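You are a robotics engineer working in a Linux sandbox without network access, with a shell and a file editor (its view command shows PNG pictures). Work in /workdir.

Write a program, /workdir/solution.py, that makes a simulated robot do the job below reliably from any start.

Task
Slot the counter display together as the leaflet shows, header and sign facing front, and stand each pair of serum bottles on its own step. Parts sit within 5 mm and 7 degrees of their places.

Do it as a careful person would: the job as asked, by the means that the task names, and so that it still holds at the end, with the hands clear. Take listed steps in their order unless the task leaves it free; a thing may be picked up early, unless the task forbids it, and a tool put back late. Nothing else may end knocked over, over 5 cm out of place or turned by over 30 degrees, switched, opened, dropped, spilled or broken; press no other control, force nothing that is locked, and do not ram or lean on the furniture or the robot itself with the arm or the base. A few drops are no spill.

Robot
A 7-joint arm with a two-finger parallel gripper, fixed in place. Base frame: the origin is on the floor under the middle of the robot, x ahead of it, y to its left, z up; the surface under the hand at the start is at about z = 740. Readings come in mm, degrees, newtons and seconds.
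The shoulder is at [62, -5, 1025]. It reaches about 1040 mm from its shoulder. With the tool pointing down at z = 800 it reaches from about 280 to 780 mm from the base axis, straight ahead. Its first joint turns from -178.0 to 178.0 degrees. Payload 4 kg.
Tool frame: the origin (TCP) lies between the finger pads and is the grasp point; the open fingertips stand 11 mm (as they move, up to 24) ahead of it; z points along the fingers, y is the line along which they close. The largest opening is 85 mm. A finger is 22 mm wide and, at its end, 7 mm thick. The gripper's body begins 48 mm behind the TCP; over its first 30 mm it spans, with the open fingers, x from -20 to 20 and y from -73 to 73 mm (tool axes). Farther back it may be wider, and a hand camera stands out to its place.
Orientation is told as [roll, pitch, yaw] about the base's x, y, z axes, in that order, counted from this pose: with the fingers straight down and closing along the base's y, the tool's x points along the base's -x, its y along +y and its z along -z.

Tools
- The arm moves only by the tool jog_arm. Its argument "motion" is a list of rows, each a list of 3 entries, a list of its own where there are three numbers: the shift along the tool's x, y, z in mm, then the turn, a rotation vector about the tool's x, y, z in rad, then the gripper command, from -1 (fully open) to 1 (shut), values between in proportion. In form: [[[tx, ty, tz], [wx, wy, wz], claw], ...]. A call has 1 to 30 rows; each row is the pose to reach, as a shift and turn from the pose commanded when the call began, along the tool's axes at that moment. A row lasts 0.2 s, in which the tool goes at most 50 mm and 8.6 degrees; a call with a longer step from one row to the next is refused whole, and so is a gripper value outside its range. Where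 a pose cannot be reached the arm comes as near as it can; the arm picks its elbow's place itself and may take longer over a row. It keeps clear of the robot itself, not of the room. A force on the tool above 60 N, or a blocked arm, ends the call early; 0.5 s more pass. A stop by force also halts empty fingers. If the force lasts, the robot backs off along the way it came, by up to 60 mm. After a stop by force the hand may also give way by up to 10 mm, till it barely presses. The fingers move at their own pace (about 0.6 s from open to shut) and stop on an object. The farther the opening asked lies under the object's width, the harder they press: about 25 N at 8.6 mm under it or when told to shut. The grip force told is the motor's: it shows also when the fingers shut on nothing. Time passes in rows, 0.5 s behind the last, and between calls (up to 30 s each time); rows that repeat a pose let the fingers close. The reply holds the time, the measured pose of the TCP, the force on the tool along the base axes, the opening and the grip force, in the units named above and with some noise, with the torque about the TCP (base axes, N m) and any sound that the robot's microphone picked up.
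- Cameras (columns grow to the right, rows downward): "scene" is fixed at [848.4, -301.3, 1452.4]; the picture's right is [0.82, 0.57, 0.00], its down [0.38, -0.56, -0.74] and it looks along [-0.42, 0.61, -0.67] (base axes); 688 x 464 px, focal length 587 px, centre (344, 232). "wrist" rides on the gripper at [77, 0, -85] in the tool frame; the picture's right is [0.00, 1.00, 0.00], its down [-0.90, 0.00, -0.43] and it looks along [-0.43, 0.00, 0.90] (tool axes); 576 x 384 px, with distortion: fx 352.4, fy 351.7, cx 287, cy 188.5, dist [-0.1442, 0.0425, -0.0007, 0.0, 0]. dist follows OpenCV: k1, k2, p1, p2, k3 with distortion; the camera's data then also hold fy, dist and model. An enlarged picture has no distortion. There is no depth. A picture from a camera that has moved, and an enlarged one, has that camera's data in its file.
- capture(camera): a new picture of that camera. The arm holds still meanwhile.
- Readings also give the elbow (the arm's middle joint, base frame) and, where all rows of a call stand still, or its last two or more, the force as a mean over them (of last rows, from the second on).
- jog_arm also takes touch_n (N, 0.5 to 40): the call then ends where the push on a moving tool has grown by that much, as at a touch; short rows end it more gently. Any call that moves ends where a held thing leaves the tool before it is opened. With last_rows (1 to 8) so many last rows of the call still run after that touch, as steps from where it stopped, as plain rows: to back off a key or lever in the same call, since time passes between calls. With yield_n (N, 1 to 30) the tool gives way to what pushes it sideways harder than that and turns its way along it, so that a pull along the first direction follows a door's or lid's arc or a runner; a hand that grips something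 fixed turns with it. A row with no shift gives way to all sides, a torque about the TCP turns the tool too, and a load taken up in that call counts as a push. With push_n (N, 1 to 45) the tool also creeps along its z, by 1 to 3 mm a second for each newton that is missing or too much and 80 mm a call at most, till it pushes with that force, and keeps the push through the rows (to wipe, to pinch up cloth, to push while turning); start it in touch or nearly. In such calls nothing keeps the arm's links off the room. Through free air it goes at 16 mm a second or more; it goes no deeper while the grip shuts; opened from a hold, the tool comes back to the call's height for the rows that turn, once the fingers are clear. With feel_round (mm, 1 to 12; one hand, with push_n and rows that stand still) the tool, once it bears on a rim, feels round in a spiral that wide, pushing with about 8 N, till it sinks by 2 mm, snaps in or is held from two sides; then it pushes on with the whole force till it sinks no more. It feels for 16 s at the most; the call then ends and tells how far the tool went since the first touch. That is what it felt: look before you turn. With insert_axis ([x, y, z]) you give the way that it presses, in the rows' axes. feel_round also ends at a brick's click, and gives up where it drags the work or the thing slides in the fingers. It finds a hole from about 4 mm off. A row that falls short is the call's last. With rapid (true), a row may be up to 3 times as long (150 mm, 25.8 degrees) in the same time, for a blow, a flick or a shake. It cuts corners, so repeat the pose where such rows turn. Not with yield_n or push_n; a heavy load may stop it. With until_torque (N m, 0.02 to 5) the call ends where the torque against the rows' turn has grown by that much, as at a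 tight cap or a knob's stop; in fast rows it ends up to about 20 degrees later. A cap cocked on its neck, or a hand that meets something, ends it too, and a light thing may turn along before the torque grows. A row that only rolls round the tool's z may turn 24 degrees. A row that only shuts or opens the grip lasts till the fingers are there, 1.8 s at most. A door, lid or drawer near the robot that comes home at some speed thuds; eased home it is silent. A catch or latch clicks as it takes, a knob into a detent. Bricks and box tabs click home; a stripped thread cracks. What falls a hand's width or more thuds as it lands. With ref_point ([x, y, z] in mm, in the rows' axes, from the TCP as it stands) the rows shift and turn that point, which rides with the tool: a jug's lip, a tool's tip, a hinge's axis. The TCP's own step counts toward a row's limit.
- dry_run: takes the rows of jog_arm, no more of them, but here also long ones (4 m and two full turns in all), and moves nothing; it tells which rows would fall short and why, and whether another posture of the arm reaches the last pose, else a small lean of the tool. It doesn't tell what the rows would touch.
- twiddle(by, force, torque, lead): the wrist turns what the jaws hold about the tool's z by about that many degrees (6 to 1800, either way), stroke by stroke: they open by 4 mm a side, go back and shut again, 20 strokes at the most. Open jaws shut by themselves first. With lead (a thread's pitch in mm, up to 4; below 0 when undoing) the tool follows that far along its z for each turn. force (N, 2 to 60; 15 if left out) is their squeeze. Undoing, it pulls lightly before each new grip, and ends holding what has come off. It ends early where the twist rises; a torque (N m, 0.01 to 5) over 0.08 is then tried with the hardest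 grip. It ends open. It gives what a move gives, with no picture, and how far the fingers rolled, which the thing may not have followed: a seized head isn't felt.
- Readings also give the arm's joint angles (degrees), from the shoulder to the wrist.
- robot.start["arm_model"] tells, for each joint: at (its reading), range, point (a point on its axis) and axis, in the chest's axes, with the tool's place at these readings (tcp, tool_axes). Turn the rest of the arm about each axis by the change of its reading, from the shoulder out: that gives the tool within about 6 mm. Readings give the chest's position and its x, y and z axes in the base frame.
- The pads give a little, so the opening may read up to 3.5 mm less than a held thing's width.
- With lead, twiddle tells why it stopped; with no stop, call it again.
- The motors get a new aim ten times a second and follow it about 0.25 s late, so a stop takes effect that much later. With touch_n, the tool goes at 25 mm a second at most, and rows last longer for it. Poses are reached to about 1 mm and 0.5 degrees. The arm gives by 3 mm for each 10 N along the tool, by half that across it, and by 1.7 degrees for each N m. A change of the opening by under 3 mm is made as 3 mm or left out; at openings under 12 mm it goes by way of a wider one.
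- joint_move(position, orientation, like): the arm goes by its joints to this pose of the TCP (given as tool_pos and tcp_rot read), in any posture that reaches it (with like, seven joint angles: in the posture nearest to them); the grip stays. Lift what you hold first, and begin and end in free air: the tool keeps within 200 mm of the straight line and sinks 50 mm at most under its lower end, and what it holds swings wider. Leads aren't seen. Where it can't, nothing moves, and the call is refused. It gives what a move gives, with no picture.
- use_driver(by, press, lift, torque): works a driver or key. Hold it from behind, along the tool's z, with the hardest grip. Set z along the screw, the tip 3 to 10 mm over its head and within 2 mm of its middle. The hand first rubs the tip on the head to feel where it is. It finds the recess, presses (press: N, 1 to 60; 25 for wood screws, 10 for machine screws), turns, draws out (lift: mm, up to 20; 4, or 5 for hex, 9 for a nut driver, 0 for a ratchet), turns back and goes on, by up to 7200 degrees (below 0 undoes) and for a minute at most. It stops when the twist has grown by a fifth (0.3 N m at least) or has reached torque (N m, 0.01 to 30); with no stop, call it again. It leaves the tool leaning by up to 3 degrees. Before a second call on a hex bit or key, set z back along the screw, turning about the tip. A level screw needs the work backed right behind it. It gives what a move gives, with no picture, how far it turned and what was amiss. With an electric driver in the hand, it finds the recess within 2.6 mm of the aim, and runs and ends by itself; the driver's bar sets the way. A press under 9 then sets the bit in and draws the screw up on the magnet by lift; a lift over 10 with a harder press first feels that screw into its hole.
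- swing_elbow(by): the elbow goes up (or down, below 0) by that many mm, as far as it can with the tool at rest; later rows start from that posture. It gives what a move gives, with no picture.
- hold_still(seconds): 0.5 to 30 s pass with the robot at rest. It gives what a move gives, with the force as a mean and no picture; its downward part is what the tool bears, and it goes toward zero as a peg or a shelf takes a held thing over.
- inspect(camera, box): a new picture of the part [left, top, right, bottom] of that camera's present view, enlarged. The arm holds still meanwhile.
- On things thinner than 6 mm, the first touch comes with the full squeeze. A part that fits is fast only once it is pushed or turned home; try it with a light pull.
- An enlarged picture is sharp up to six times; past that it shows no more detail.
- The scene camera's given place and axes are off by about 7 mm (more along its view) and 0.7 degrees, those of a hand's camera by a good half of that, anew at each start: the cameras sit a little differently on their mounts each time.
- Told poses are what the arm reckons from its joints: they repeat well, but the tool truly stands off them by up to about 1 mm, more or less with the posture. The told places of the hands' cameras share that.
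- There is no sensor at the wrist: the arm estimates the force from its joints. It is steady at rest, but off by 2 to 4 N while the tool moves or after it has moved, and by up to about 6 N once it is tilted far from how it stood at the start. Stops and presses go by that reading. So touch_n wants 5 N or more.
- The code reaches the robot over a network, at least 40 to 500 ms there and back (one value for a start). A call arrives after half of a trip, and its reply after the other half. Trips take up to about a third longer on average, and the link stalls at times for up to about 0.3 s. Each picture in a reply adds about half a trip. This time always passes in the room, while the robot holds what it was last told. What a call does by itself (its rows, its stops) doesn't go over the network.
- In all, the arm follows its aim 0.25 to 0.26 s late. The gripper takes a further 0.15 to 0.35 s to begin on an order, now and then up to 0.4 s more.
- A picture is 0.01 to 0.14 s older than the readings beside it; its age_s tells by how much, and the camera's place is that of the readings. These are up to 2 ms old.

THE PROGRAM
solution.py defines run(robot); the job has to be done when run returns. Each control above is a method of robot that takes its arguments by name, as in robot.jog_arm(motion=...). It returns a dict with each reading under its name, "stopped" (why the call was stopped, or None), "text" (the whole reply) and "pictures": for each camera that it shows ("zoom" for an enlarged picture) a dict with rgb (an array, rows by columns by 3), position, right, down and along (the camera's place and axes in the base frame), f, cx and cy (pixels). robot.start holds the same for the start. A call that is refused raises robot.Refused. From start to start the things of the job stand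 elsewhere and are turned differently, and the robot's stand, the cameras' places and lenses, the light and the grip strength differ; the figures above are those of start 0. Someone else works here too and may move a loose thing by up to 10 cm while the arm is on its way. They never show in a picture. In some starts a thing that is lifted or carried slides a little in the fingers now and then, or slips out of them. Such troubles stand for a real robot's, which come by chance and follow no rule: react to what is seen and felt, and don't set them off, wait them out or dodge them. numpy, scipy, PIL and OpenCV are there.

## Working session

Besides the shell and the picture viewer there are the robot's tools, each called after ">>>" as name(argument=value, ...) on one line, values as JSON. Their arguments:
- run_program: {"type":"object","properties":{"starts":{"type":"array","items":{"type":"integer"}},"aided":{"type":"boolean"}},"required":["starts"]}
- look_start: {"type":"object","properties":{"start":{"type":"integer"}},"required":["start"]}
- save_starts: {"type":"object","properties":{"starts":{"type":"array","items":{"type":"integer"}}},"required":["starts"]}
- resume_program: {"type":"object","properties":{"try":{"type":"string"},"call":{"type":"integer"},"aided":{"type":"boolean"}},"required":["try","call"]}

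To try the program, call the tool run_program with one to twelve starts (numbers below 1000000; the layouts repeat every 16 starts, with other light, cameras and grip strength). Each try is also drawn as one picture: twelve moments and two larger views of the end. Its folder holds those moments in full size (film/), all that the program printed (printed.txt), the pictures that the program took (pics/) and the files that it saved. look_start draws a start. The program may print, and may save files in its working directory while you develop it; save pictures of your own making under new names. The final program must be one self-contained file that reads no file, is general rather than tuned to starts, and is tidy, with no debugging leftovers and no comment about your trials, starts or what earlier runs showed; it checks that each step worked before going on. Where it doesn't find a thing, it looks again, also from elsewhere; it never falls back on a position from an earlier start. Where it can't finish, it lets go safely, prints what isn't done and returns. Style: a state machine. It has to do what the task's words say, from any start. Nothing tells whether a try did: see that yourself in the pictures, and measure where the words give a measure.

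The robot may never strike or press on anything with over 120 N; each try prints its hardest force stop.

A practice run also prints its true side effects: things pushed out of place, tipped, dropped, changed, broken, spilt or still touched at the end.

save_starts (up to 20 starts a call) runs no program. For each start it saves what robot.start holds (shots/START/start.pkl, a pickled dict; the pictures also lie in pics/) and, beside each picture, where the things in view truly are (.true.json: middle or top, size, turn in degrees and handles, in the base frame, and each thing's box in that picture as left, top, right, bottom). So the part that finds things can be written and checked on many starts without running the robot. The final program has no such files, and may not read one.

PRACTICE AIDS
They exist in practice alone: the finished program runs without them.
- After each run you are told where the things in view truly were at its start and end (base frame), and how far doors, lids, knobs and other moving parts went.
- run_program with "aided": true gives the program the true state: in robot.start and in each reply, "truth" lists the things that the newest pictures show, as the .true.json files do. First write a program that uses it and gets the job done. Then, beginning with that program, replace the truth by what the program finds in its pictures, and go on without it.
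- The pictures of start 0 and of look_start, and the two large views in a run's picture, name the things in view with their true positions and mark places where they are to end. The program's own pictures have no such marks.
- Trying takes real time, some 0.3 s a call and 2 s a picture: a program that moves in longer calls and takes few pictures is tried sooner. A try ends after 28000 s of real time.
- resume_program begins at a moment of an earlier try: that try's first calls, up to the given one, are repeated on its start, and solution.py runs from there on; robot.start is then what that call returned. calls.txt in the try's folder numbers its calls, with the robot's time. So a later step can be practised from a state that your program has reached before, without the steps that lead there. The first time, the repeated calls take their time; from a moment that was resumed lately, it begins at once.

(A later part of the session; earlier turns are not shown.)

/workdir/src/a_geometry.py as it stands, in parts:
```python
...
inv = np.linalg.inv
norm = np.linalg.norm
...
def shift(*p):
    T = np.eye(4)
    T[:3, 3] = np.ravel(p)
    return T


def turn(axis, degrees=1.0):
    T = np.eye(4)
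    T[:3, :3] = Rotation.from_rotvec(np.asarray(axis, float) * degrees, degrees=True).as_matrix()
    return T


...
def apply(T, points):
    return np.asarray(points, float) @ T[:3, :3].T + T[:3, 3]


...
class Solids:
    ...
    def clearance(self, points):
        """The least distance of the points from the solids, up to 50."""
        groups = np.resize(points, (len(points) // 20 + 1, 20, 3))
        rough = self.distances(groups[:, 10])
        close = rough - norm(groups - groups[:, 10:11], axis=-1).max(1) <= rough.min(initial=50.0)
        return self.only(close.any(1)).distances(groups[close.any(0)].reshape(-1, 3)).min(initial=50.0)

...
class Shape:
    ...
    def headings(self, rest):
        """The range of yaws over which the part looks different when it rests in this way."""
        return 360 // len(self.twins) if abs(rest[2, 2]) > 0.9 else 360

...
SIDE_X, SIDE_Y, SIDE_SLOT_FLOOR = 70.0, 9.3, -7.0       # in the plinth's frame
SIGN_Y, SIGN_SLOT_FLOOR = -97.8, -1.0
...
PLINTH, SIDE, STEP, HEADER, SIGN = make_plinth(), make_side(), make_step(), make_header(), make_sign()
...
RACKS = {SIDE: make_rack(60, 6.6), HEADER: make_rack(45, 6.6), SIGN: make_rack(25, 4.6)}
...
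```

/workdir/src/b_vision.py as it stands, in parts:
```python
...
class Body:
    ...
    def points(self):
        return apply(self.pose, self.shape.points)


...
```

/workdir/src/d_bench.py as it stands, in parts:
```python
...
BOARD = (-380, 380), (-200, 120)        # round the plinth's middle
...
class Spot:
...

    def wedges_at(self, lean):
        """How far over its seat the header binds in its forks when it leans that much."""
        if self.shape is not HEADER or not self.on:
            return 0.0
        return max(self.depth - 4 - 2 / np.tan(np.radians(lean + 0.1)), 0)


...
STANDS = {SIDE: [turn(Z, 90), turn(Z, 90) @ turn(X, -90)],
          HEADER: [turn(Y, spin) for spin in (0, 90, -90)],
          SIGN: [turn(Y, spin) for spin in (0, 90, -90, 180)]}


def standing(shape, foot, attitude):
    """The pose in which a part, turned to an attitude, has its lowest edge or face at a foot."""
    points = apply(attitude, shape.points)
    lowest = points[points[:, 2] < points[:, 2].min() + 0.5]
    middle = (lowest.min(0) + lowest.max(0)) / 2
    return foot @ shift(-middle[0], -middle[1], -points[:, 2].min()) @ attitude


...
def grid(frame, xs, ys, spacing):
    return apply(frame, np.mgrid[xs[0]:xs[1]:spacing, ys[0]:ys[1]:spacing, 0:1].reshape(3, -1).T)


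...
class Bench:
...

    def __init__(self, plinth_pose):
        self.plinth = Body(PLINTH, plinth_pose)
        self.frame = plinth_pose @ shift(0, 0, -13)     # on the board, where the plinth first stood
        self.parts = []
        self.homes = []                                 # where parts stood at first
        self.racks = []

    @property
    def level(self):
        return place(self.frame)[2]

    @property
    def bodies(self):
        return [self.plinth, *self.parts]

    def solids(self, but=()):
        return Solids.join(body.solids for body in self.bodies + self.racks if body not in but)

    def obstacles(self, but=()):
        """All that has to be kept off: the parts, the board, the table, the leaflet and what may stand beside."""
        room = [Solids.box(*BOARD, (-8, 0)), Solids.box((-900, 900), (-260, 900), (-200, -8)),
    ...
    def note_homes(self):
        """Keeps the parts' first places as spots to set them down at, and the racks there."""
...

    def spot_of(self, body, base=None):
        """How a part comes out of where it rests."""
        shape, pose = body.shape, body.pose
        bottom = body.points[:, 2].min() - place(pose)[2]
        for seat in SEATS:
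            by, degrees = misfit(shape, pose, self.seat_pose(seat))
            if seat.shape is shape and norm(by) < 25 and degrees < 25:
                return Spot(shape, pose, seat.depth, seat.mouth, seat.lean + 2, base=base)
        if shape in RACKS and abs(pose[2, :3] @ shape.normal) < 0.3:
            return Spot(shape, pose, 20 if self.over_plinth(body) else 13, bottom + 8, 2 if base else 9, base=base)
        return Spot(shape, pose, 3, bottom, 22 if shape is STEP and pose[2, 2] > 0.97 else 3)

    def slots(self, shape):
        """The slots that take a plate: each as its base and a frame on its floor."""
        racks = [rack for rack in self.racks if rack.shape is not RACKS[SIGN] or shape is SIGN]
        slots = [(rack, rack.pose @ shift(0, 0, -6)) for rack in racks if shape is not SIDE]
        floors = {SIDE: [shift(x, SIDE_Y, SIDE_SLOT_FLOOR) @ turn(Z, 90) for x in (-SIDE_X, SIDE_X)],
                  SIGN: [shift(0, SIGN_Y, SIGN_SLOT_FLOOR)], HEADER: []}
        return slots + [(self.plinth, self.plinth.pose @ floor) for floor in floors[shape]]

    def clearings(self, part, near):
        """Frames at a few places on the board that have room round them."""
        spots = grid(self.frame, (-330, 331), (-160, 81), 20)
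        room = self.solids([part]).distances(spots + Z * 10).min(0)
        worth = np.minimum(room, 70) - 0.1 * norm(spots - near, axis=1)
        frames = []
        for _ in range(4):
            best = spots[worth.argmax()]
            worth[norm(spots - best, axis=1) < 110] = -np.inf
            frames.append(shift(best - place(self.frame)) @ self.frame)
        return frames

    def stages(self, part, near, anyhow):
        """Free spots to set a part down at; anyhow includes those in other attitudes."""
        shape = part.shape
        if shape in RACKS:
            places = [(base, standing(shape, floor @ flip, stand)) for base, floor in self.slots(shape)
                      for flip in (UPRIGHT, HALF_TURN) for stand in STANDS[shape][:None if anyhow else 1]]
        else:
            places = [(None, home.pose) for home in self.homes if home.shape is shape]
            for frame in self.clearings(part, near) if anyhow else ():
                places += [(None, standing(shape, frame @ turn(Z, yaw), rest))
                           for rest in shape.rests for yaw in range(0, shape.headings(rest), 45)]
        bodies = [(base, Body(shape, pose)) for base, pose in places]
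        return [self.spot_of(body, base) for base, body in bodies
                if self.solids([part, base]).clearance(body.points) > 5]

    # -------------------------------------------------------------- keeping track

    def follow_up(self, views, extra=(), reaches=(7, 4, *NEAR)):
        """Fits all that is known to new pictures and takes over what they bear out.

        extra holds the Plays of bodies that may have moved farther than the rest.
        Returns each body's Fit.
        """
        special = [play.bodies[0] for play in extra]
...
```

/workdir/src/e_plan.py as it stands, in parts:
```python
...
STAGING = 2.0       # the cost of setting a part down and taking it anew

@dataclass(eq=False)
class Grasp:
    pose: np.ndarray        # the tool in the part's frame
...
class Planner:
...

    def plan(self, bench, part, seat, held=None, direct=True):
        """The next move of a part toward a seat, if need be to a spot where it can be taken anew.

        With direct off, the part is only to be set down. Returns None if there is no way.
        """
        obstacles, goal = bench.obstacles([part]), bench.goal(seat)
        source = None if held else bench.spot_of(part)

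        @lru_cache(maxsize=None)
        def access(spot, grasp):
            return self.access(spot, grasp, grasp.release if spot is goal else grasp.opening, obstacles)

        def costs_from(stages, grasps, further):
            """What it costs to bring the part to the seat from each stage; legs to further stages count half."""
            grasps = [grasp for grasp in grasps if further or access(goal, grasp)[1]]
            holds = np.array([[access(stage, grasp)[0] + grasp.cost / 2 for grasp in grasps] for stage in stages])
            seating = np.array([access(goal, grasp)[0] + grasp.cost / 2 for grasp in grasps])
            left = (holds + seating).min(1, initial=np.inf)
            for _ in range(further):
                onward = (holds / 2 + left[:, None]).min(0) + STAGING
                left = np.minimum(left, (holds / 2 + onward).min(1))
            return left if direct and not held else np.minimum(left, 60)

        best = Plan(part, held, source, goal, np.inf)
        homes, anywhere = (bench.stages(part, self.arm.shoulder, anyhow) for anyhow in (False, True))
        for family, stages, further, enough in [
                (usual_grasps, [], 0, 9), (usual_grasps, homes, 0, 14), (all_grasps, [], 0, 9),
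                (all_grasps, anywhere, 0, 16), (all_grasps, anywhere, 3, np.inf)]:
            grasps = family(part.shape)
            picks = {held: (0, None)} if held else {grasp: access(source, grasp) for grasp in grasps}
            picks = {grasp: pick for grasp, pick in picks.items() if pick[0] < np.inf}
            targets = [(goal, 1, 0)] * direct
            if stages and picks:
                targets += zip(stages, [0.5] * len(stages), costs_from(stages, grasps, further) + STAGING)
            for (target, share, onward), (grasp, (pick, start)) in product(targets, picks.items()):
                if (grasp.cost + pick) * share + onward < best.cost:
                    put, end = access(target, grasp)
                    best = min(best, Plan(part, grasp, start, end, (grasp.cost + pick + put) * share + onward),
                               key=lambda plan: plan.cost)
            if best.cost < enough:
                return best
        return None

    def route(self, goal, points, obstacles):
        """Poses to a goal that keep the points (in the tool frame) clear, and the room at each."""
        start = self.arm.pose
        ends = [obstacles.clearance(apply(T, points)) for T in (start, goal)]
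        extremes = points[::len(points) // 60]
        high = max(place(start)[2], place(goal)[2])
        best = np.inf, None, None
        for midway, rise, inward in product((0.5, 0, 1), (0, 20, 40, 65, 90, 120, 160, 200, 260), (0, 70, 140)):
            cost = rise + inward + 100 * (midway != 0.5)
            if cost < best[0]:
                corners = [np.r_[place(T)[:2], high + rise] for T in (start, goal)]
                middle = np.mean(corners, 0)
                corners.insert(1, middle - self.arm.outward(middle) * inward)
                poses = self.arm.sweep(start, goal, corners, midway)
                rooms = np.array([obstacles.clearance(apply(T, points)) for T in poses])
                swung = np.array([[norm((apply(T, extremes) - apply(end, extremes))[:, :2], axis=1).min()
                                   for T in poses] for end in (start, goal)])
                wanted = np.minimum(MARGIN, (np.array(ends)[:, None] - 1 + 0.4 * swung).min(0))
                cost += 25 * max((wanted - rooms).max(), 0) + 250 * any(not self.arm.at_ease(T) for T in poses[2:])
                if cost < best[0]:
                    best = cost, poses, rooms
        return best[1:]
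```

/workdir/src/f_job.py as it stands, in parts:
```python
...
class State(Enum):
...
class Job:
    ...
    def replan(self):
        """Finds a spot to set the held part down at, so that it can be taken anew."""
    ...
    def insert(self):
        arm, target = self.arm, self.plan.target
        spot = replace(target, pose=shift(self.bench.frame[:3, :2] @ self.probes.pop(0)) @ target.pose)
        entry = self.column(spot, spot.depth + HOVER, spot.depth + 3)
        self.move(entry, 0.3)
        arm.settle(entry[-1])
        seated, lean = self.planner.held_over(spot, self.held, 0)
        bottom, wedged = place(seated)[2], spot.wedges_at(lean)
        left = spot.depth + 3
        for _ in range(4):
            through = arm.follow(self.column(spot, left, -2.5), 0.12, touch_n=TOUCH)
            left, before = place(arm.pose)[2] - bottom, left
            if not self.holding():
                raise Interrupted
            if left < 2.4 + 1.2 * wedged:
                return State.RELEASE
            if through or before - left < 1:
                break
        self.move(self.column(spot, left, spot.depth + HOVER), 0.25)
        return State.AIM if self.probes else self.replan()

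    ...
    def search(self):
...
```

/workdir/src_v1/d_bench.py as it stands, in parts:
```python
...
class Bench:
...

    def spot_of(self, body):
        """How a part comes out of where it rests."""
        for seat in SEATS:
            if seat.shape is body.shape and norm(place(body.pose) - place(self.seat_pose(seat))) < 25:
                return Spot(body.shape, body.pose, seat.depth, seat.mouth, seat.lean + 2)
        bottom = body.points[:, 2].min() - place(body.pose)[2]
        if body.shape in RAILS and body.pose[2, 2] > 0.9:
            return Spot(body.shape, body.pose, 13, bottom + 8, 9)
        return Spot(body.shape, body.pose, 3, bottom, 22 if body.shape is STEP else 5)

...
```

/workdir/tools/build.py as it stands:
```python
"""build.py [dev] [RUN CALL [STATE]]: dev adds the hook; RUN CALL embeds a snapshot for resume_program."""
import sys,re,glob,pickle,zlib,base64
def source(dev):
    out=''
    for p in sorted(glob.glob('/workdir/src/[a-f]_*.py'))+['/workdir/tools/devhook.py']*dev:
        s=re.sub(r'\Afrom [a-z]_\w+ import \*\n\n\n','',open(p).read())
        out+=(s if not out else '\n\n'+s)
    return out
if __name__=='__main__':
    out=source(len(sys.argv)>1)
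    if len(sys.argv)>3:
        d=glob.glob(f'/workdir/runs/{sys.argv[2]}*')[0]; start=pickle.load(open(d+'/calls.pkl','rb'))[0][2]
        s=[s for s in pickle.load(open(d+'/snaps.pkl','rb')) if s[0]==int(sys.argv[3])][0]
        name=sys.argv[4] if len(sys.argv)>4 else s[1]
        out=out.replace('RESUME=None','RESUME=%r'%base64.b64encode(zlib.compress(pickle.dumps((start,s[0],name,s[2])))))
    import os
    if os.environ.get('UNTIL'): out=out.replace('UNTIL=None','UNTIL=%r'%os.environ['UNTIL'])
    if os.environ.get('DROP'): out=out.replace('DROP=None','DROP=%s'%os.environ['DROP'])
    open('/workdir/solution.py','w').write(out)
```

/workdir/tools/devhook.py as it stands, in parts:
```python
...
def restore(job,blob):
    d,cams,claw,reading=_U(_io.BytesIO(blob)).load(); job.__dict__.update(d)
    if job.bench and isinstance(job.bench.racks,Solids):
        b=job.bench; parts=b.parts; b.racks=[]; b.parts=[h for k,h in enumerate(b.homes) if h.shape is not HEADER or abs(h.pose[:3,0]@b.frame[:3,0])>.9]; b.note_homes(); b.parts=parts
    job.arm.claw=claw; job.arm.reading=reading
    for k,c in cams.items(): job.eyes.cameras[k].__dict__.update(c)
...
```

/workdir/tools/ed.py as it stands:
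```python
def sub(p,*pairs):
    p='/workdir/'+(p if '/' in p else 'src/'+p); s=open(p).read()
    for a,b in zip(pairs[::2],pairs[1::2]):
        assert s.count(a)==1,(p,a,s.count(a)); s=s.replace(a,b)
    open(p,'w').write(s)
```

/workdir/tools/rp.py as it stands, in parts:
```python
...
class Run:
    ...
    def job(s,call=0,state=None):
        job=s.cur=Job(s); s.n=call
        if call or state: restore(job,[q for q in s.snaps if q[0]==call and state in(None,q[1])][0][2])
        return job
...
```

```bash
cd /workdir && python - <<'E'
import re
s=open('src/d_bench.py').read()
a=s.index('    def slots(self, shape):'); b=s.index('    # -------------------------------------------------------------- keeping track')
s=s[:a]+'''    def slots(self, shape):
        """The slots that take a plate: each as its base and a frame on its floor."""
        slots = [(rack, rack.pose @ shift(0, 0, -6)) for rack in self.racks
                 if rack.shape is not RACKS[SIGN] or shape is SIGN]
        slots += [(self.plinth, self.plinth.pose @ floor) for floor in PLINTH_SLOTS.get(shape, ())]
        return [(base, floor) for base, floor in slots if (base, shape) not in self.refusals]

    def clearings(self, part, attitude, near):
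        """Up to two poses of a part, turned to an attitude, where the board has room for it."""
        taken = np.concatenate([body.points for body in self.bodies + self.racks if body is not part])
        pose = standing(part.shape, UPRIGHT, attitude)
        spots = grid(UPRIGHT, *BOARD, 15)
        prints = (spots[:, None] + apply(pose, part.shape.points[::len(part.shape.points) // 50]))[..., :2]
        room = KDTree(apply(inv(self.frame), taken)[:, :2]).query(prints, distance_upper_bound=60)[0].min(1)
        within = (np.abs(prints - np.mean(BOARD, 1)) < np.ptp(BOARD, axis=1) / 2).all((1, 2))
        worth = np.minimum(room, 60) - 0.08 * norm(apply(self.frame, spots) - near, axis=1)
        poses, free = [], within & (room > 12)
        while free.any() and len(poses) < 2:
            best = spots[free][worth[free].argmax()]
            free &= norm(spots - best, axis=1) > 200
            poses.append(self.frame @ shift(best) @ pose)
        return poses

    def stages(self, part, near, anyhow):
        """Free spots to set a part down at; anyhow includes those in other attitudes."""
        shape = part.shape
        if shape in RACKS:
            places = [(base, standing(shape, floor @ flip, stand)) for base, floor in self.slots(shape)
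                      for flip in (UPRIGHT, HALF_TURN) for stand in STANDS[shape][:None if anyhow else 1]]
        else:
            places = [(None, home.pose) for home in self.homes if home.shape is shape]
        if anyhow and shape is not SIGN:
            places += [(None, pose) for rest in STANDS.get(shape, [UPRIGHT]) + shape.rests[1:]
                       for yaw in range(0, shape.headings(rest), 45)
                       for pose in self.clearings(part, turn(Z, yaw) @ rest, near)]
        bodies = [(base, Body(shape, pose)) for base, pose in places]
        return [replace(self.spot_of(body), lean=2, base=base) for base, body in bodies
                if self.solids([part, base]).clearance(body.points) > 5]

'''+s[b:]
open('src/d_bench.py','w').write(s)
E
cat > /tmp/e8.py <<'E'
from ed import sub
sub('d_bench.py','def spot_of(self, body, base=None):','def spot_of(self, body):',
'seat.lean + 2, base=base)','seat.lean + 2)','bottom + 8, 2 if base else 9, base=base)','bottom + 8, 9)',
'''        self.racks = []
''','''        self.racks = []
        self.refusals = set()                           # slots' bases and the shapes that didn't go in there
''',
'''          SIGN: [turn(Y, spin) for spin in (0, 90, -90, 180)]}
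''','''          SIGN: [turn(Y, spin) for spin in (0, 90, -90, 180)]}
PLINTH_SLOTS = {SIDE: [shift(x, SIDE_Y, SIDE_SLOT_FLOOR) @ turn(Z, 90) for x in (-SIDE_X, SIDE_X)],
                SIGN: [shift(0, SIGN_Y, SIGN_SLOT_FLOOR)]}
''',
'''    def wedges_at(self, lean):''','''    @property
    def risk(self):
        """The cost of setting a part down here: a plate that stands free may topple."""
        return 2.0 if self.shape in RACKS and self.base is None else 0.0

    def wedges_at(self, lean):''')
s=open('src/e_plan.py').read()
a=s.index('    def plan(self, bench'); b=s.index('    def route(self')
s=s[:a]+'''    def plan(self, bench, part, seat, held=None, direct=True):
        """The next move of a part toward a seat, if need be to a spot where it can be taken anew.

        With direct off, the part is only to be set down. Returns None if there is no way.
        """
        obstacles, goal = bench.obstacles([part]), bench.goal(seat)
        source = None if held else bench.spot_of(part)

        @lru_cache(maxsize=None)
        def access(spot, grasp):
            return self.access(spot, grasp, grasp.release if spot is goal else grasp.opening, obstacles)

        @lru_cache(maxsize=None)
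        def stages_for(family):
            return bench.stages(part, self.arm.shoulder, family is all_grasps)

        def onward_costs(stages, grasps, regrasps):
            """What it costs to bring the part to the seat by way of each stage; legs to stages count half."""
            grasps = [grasp for grasp in grasps if regrasps > 1 or access(goal, grasp)[1]]
            holds = np.array([[access(stage, grasp)[0] + grasp.cost / 2 for grasp in grasps] for stage in stages])
            seating = np.array([access(goal, grasp)[0] + grasp.cost / 2 for grasp in grasps])
            stops = STAGING + np.array([stage.risk for stage in stages])
            costs = stops + (holds + seating).min(1, initial=np.inf)
            for _ in range(regrasps - 1):
                holding = (holds / 2 + costs[:, None]).min(0)
                costs = np.minimum(costs, stops + (holds / 2 + holding).min(1))
            return costs if direct else np.minimum(costs, 60 + stops)

        best = Plan(part, held, source, goal, np.inf)
        for family, regrasps, enough in SEARCH_ORDER:
            grasps = family(part.shape)
            picks = {held: (0, None)} if held else {grasp: access(source, grasp) for grasp in grasps}
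            picks = {grasp: pick for grasp, pick in picks.items() if pick[0] < np.inf}
            stages = stages_for(family) if picks and regrasps else []
            targets = [(goal, 1, 0)] if direct else []
            if stages:
                targets += zip(stages, [0.5] * len(stages), onward_costs(stages, grasps, regrasps))
            targets.sort(key=lambda target: target[2])
            for (target, share, onward), (grasp, (pick, start)) in product(targets, picks.items()):
                if (grasp.cost + pick) * share + onward < best.cost:
                    put, end = access(target, grasp)
                    cost = (grasp.cost + pick + put) * share + onward
                    if cost < best.cost:
                        best = Plan(part, grasp, start, end, cost)
            if best.cost < enough:
                return best
        return None

'''+s[b:]
s=s.replace('''@dataclass
class Plan:''','''# The planner's rounds: the grasps, how often the part may be taken anew, and the cost that ends the search.
SEARCH_ORDER = [(usual_grasps, 0, 9), (usual_grasps, 1, 14), (all_grasps, 0, 10), (all_grasps, 1, 19),
                (all_grasps, 4, np.inf)]


@dataclass
class Plan:''')
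open('src/e_plan.py','w').write(s)
sub('f_job.py','''        return State.AIM if self.probes else self.replan()''','''        if self.probes:
            return State.AIM
        self.bench.refusals.add((target.base, target.shape))
        return self.replan()''')
sub('tools/devhook.py','''b.note_homes(); b.parts=parts''','''b.note_homes(); b.parts=parts; b.refusals=set(); job.clues=[]''')
E
PYTHONPATH=tools python /tmp/e8.py; python /tmp/t1.py 2>&1 | tail -11; DROP="(1,{'side':1})" UNTIL=step python tools/build.py dev
```

```text
016_start115 5 True 12.6
   sign [-41.12 -92.63  45.08] 1 err [ 0.65 -1.46 -2.91] 0
   State.APPROACH 1.4
   5.0805853092524895 sign 80 False [30, 30] [ -0.57 -96.93  32.81]
016_start121 5 True 15.2
   header [-252.29   53.65   12.44] 101 err [ 0.84  0.25 -0.98] 101
   State.SEARCH 0.0
016_start122 5 True 11.9
   side [-20.18 -11.1   28.81] 90 err [-0.74 -0.17 -3.03] 90
   State.APPROACH 2.7
   13.412562473189888  55 True [45, 45] [-125. -110.   92.]
```

>>> run_program(starts=[0,1,3,5], aided=true)

```text
start 0: the program ran to its end; ended at 220 s after 121 calls; force stops 0; side effects: none; picture: runs/018_start0/film.png
truly, at the start (base frame, mm): display side middle [313.0, 397.0, 824.0], turned -45.0 degrees; display side middle [270.0, 440.0, 824.0], turned -45.0 degrees; display step middle [712.0, 217.0, 763.0], turned -45.0 degrees; serum bottle middle [429.0, 168.0, 782.0], turned -20.0 degrees; serum bottle middle [313.0, 301.0, 782.0], turned -23.0 degrees; display step middle [655.0, 161.0, 763.0], turned -45.0 degrees; serum bottle middle [511.0, 86.0, 782.0], turned 30.0 degrees; serum bottle middle [400.0, 219.0, 782.0], turned -45.0 degrees; display step middle [599.0, 104.0, 763.0], turned -45.0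 degrees; serum bottle middle [346.0, 250.0, 782.0], turned -70.0 degrees; serum bottle middle [470.0, 127.0, 782.0], turned 5.0 degrees; display header middle [362.0, 574.0, 800.0], turned -45.0 degrees; display sign middle [206.0, 511.0, 769.0], turned -45.0 degrees; display plinth middle [486.0, 345.0, 761.0], turned -45.0 degrees; display work board middle [458.0, 316.0, 750.0], turned -45.0 degrees
truly, at the end (base frame, mm): display side middle [540.0, 302.0, 830.0], turned -45.0 degrees; display side middle [442.0, 402.0, 830.0], turned -45.0 degrees; display step middle [712.0, 217.0, 763.0], turned -45.0 degrees; serum bottle middle [429.0, 168.0, 782.0], turned -20.0 degrees; serum bottle middle [313.0, 301.0, 782.0], turned -23.0 degrees; display step middle [655.0, 161.0, 763.0], turned -45.0 degrees; serum bottle middle [511.0, 86.0, 782.0], turned 30.0 degrees; serum bottle middle [400.0, 219.0, 782.0], turned -45.0 degrees; display step middle [599.0, 104.0, 763.0], turned -45.0 degrees; serum bottle middle [346.0, 250.0, 782.0], turned -70.0 degrees; serum bottle middle [470.0, 127.0, 782.0], turned 5.0 degrees; display header middle [362.0, 574.0, 800.0], turned -45.0 degrees; display sign middle [206.0, 511.0, 769.0], turned -45.0 degrees; display plinth middle [485.0, 345.0, 761.0], turned -45.0 degrees; display work board middle [457.0, 316.0, 750.0], turned -45.0 degrees; display leaflet middle [762.0, 468.0, 873.0], turned -31.0 degrees
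Not done: front step, middle step, top step, header, left purple bottle, right purple bottle, left yellow bottle, right yellow bottle, left pink bottle, right pink bottle, sign

start 1: the program ran to its end; ended at 359 s after 154 calls; force stops 0; side effects: none; picture: runs/018_start1/film.png
truly, at the start (base frame, mm): display side middle [383.0, 397.0, 824.0], turned -45.0 degrees; display side middle [341.0, 440.0, 824.0], turned -45.0 degrees; display step middle [783.0, 217.0, 763.0], turned -45.0 degrees; serum bottle middle [499.0, 185.0, 782.0], turned -29.0 degrees; serum bottle middle [367.0, 291.0, 782.0], turned 71.0 degrees; display step middle [726.0, 161.0, 763.0], turned -45.0 degrees; serum bottle middle [581.0, 86.0, 782.0], turned 30.0 degrees; serum bottle middle [458.0, 209.0, 782.0], turned -45.0 degrees; display step middle [670.0, 104.0, 763.0], turned -45.0 degrees; serum bottle middle [417.0, 250.0, 782.0], turned -70.0 degrees; serum bottle middle [540.0, 127.0, 782.0], turned 5.0 degrees; display header middle [433.0, 574.0, 800.0], turned -45.0 degrees; display sign middle [277.0, 511.0, 769.0], turned -45.0 degrees
truly, at the end (base frame, mm): display side middle [612.0, 304.0, 830.0], turned -45.0 degrees; display side middle [514.0, 403.0, 830.0], turned -45.0 degrees; display step middle [783.0, 217.0, 763.0], turned -45.0 degrees; serum bottle middle [499.0, 184.0, 782.0], turned -29.0 degrees; serum bottle middle [367.0, 290.0, 782.0], turned 71.0 degrees; display step middle [726.0, 160.0, 763.0], turned -45.0 degrees; serum bottle middle [581.0, 86.0, 782.0], turned 30.0 degrees; serum bottle middle [458.0, 209.0, 782.0], turned -45.0 degrees; display step middle [670.0, 104.0, 763.0], turned -45.0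 degrees; serum bottle middle [417.0, 250.0, 782.0], turned -70.0 degrees; serum bottle middle [540.0, 127.0, 782.0], turned 5.0 degrees; display header middle [433.0, 574.0, 800.0], turned -45.0 degrees; display sign middle [275.0, 509.0, 769.0], turned -45.0 degrees; display plinth middle [557.0, 346.0, 761.0], turned -45.0 degrees; display work board middle [528.0, 316.0, 750.0], turned -45.0 degrees; display leaflet middle [659.0, 599.0, 873.0], turned -41.0 degrees
Not done: front step, middle step, top step, header, left purple bottle, right purple bottle, left yellow bottle, right yellow bottle, left pink bottle, right pink bottle, sign

start 3: the program ran to its end; ended at 202 s after 120 calls; force stops 0; side effects: none; picture: runs/018_start3/film.png
truly, at the start (base frame, mm): display side middle [277.0, 574.0, 824.0], turned -45.0 degrees; display side middle [235.0, 617.0, 824.0], turned -45.0 degrees; display step middle [677.0, 394.0, 763.0], turned -45.0 degrees; serum bottle middle [393.0, 345.0, 782.0], turned -20.0 degrees; serum bottle middle [252.0, 500.0, 782.0], turned -98.0 degrees; display step middle [620.0, 337.0, 763.0], turned -45.0 degrees; serum bottle middle [475.0, 263.0, 782.0], turned 30.0 degrees; serum bottle middle [358.0, 399.0, 782.0], turned 75.0 degrees; display step middle [564.0, 281.0, 763.0], turned -45.0 degrees; serum bottle middle [311.0, 427.0, 782.0], turned -70.0 degrees; serum bottle middle [434.0, 304.0, 782.0], turned 5.0 degrees; display header middle [327.0, 751.0, 800.0], turned -45.0 degrees; display sign middle [171.0, 687.0, 769.0], turned -45.0 degrees; display work board middle [422.0, 493.0, 750.0], turned -45.0 degrees; display plinth middle [451.0, 522.0, 761.0], turned -45.0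 degrees
truly, at the end (base frame, mm): display side middle [507.0, 479.0, 830.0], turned -45.0 degrees; display side middle [408.0, 578.0, 830.0], turned -45.0 degrees; display step middle [677.0, 394.0, 763.0], turned -45.0 degrees; serum bottle middle [393.0, 345.0, 782.0], turned -20.0 degrees; serum bottle middle [253.0, 500.0, 782.0], turned -98.0 degrees; display step middle [620.0, 337.0, 763.0], turned -45.0 degrees; serum bottle middle [475.0, 263.0, 782.0], turned 30.0 degrees; serum bottle middle [358.0, 399.0, 782.0], turned 75.0 degrees; display step middle [564.0, 281.0, 763.0], turned -45.0 degrees; serum bottle middle [311.0, 427.0, 782.0], turned -70.0 degrees; serum bottle middle [434.0, 304.0, 782.0], turned 5.0 degrees; display header middle [327.0, 751.0, 800.0], turned -45.0 degrees; display sign middle [171.0, 687.0, 769.0], turned -45.0 degrees; display plinth middle [451.0, 522.0, 761.0], turned -45.0 degrees; display work board middle [422.0, 493.0, 750.0], turned -45.0 degrees; display leaflet middle [640.0, 747.0, 873.0], turned -59.0 degrees
Not done: front step, middle step, top step, header, left purple bottle, right purple bottle, left yellow bottle, right yellow bottle, left pink bottle, right pink bottle, sign

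start 5: the program ran to its end; ended at 204 s after 120 calls; force stops 0; side effects: none; picture: runs/018_start5/film.png
truly, at the start (base frame, mm): display side middle [313.0, 468.0, 824.0], turned -45.0 degrees; display side middle [270.0, 511.0, 824.0], turned -45.0 degrees; display step middle [712.0, 288.0, 763.0], turned -45.0 degrees; serum bottle middle [429.0, 239.0, 782.0], turned -20.0 degrees; serum bottle middle [305.0, 362.0, 782.0], turned -95.0 degrees; display step middle [655.0, 231.0, 763.0], turned -45.0 degrees; serum bottle middle [491.0, 149.0, 782.0], turned 39.0 degrees; serum bottle middle [387.0, 280.0, 782.0], turned -45.0 degrees; display step middle [590.0, 201.0, 763.0], turned 137.0 degrees; serum bottle middle [346.0, 321.0, 782.0], turned -70.0 degrees; serum bottle middle [470.0, 198.0, 782.0], turned 5.0 degrees; display header middle [362.0, 645.0, 800.0], turned -45.0 degrees; display sign middle [206.0, 581.0, 769.0], turned -45.0 degrees; display work board middle [457.0, 387.0, 750.0], turned -45.0 degrees; display plinth middle [486.0, 416.0, 761.0], turned -45.0 degrees
truly, at the end (base frame, mm): display side middle [545.0, 372.0, 830.0], turned -45.0 degrees; display side middle [445.0, 471.0, 830.0], turned -44.0 degrees; display step middle [712.0, 288.0, 763.0], turned -45.0 degrees; serum bottle middle [429.0, 239.0, 782.0], turned -20.0 degrees; serum bottle middle [305.0, 362.0, 782.0], turned -95.0 degrees; display step middle [656.0, 231.0, 763.0], turned -45.0 degrees; serum bottle middle [491.0, 149.0, 782.0], turned 39.0 degrees; serum bottle middle [388.0, 280.0, 782.0], turned -45.0 degrees; display step middle [590.0, 201.0, 763.0], turned 137.0 degrees; serum bottle middle [346.0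, 321.0, 782.0], turned -70.0 degrees; serum bottle middle [470.0, 198.0, 782.0], turned 5.0 degrees; display header middle [362.0, 645.0, 800.0], turned -45.0 degrees; display sign middle [206.0, 581.0, 769.0], turned -45.0 degrees; display plinth middle [488.0, 415.0, 761.0], turned -45.0 degrees; display work board middle [458.0, 387.0, 750.0], turned -45.0 degrees; display leaflet middle [704.0, 595.0, 873.0], turned -33.0 degrees
Not done: front step, middle step, top step, header, left purple bottle, right purple bottle, left yellow bottle, right yellow bottle, left pink bottle, right pink bottle, sign
```

```bash
cd /workdir && ls && python tools/lg.py 018 30 && wc -l src/*.py
```

```text
pics
runs
shots
solution.py
src
src_v1
start0
tools
view
== 018_start0 layout 0 216s Not done: front step, middle step, top step, header, left purple bottle, right purple bottle, left yellow bottle, right yellow bottle, left pink bottle, right pink bottle, sign
   right side      DROP right side share 0.91 at [ 70.  10. 167.]
   right side   32 75s carry>EXC 
   right side   34 78s recover>search 
   right side   36 92s search>choose missing [] side(74.8 7.7 82.2)t4 err(-0.9 0.3 -1.8) tilt 0/0 cpu12
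   left side       DROP left side share 0.68 at [-115.  -19.  190.]
   left side       ! 84 None ['heard: thud'] F [0.9, 0.7, 0.1] w 12.1
   left side    82 155s carry>EXC 
   left side    84 158s recover>search 
   left side    86 173s search>choose missing [] side(-116.6 -17.7 75.7)t0 err(-1.3 0.5 -2.2) tilt 0/0 cpu13
== 018_start1 layout 1 353s Not done: front step, middle step, top step, header, left purple bottle, right purple bottle, left yellow bottle, right yellow bottle, left pink bottle, right pink bottle, sign
   right side      DROP right side share 0.80 at [ 49.  -0. 190.]
   right side      ! 34 None ['heard: thud'] F [1.4, -0.1, 2.8] w 12.0
   right side   32 88s carry>EXC 
   right side   34 91s recover>search 
   right side   36 107s search>choose missing [] side(50.2 -0.1 102.2)t0 err(1.7 -0.9 -0.7) tilt 0/0 cpu12
   left side       DROP left side share 0.29 at [-219.  -85.  181.]
   left side       ! 83 None ['heard: thud'] F [0.1, 1.6, 2.6] w 12.0
   left side    81 182s carry>EXC 
   left side    83 185s recover>search 
   left side    85 243s search>choose missing ['sign'] side(-286.1 -77.9 40.7)t87 err(1.5 -0.8 -0.7) tilt 0/0 cpu47
   left side    104 243s choose>approach left side cost 5.6 to '' lean 0.0 0.0 tilt 76 30 w6 at(-160.3 -85.6 75.3)t0
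== 018_start3 layout 3 198s Not done: front step, middle step, top step, header, left purple bottle, right purple bottle, left yellow bottle, right yellow bottle, left pink bottle, right pink bottle, sign
   right side      DROP right side share 0.62 at [-20. -27. 188.]
   right side   32 64s carry>EXC 
   right side   34 67s recover>search 
   right side   36 80s search>choose missing [] side(-17.9 -26.8 101.4)t0 err(0.2 -1.7 -1.0) tilt 0/0 cpu12
   left side       DROP left side share 0.65 at [-127.  -26.  187.]
   left side       ! 83 None ['heard: thud'] F [-1.1, -0.6, 0.2] w 12.0
   left side    81 138s carry>EXC 
   left side    83 141s recover>search 
   left side    85 157s search>choose missing [] side(-128.5 -26.1 74.9)t1 err(0.0 -1.6 -1.0) tilt 0/0 cpu13
== 018_start5 layout 5 200s Not done: front step, middle step, top step, header, left purple bottle, right purple bottle, left yellow bottle, right yellow bottle, left pink bottle, right pink bottle, sign
   right side      DROP right side share 0.78 at [ 35.  -3. 187.]
   right side   32 70s carry>EXC 
   right side   34 73s recover>search 
   right side   36 86s search>choose missing [] side(35.8 -2.7 101.5)t0 err(1.3 -0.6 -0.3) tilt 0/0 cpu13
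   left side       DROP left side share 0.01 at [-219.  -85.  108.]
   left side    81 143s carry>EXC 
   left side    83 146s recover>search 
   left side    85 159s search>choose missing []  err(1.4 -0.3 -0.1) tilt 0/0 cpu13
  418 src/a_geometry.py
  408 src/b_vision.py
  194 src/c_arm.py
  385 src/d_bench.py
  233 src/e_plan.py
  389 src/f_job.py
 2027 total
```

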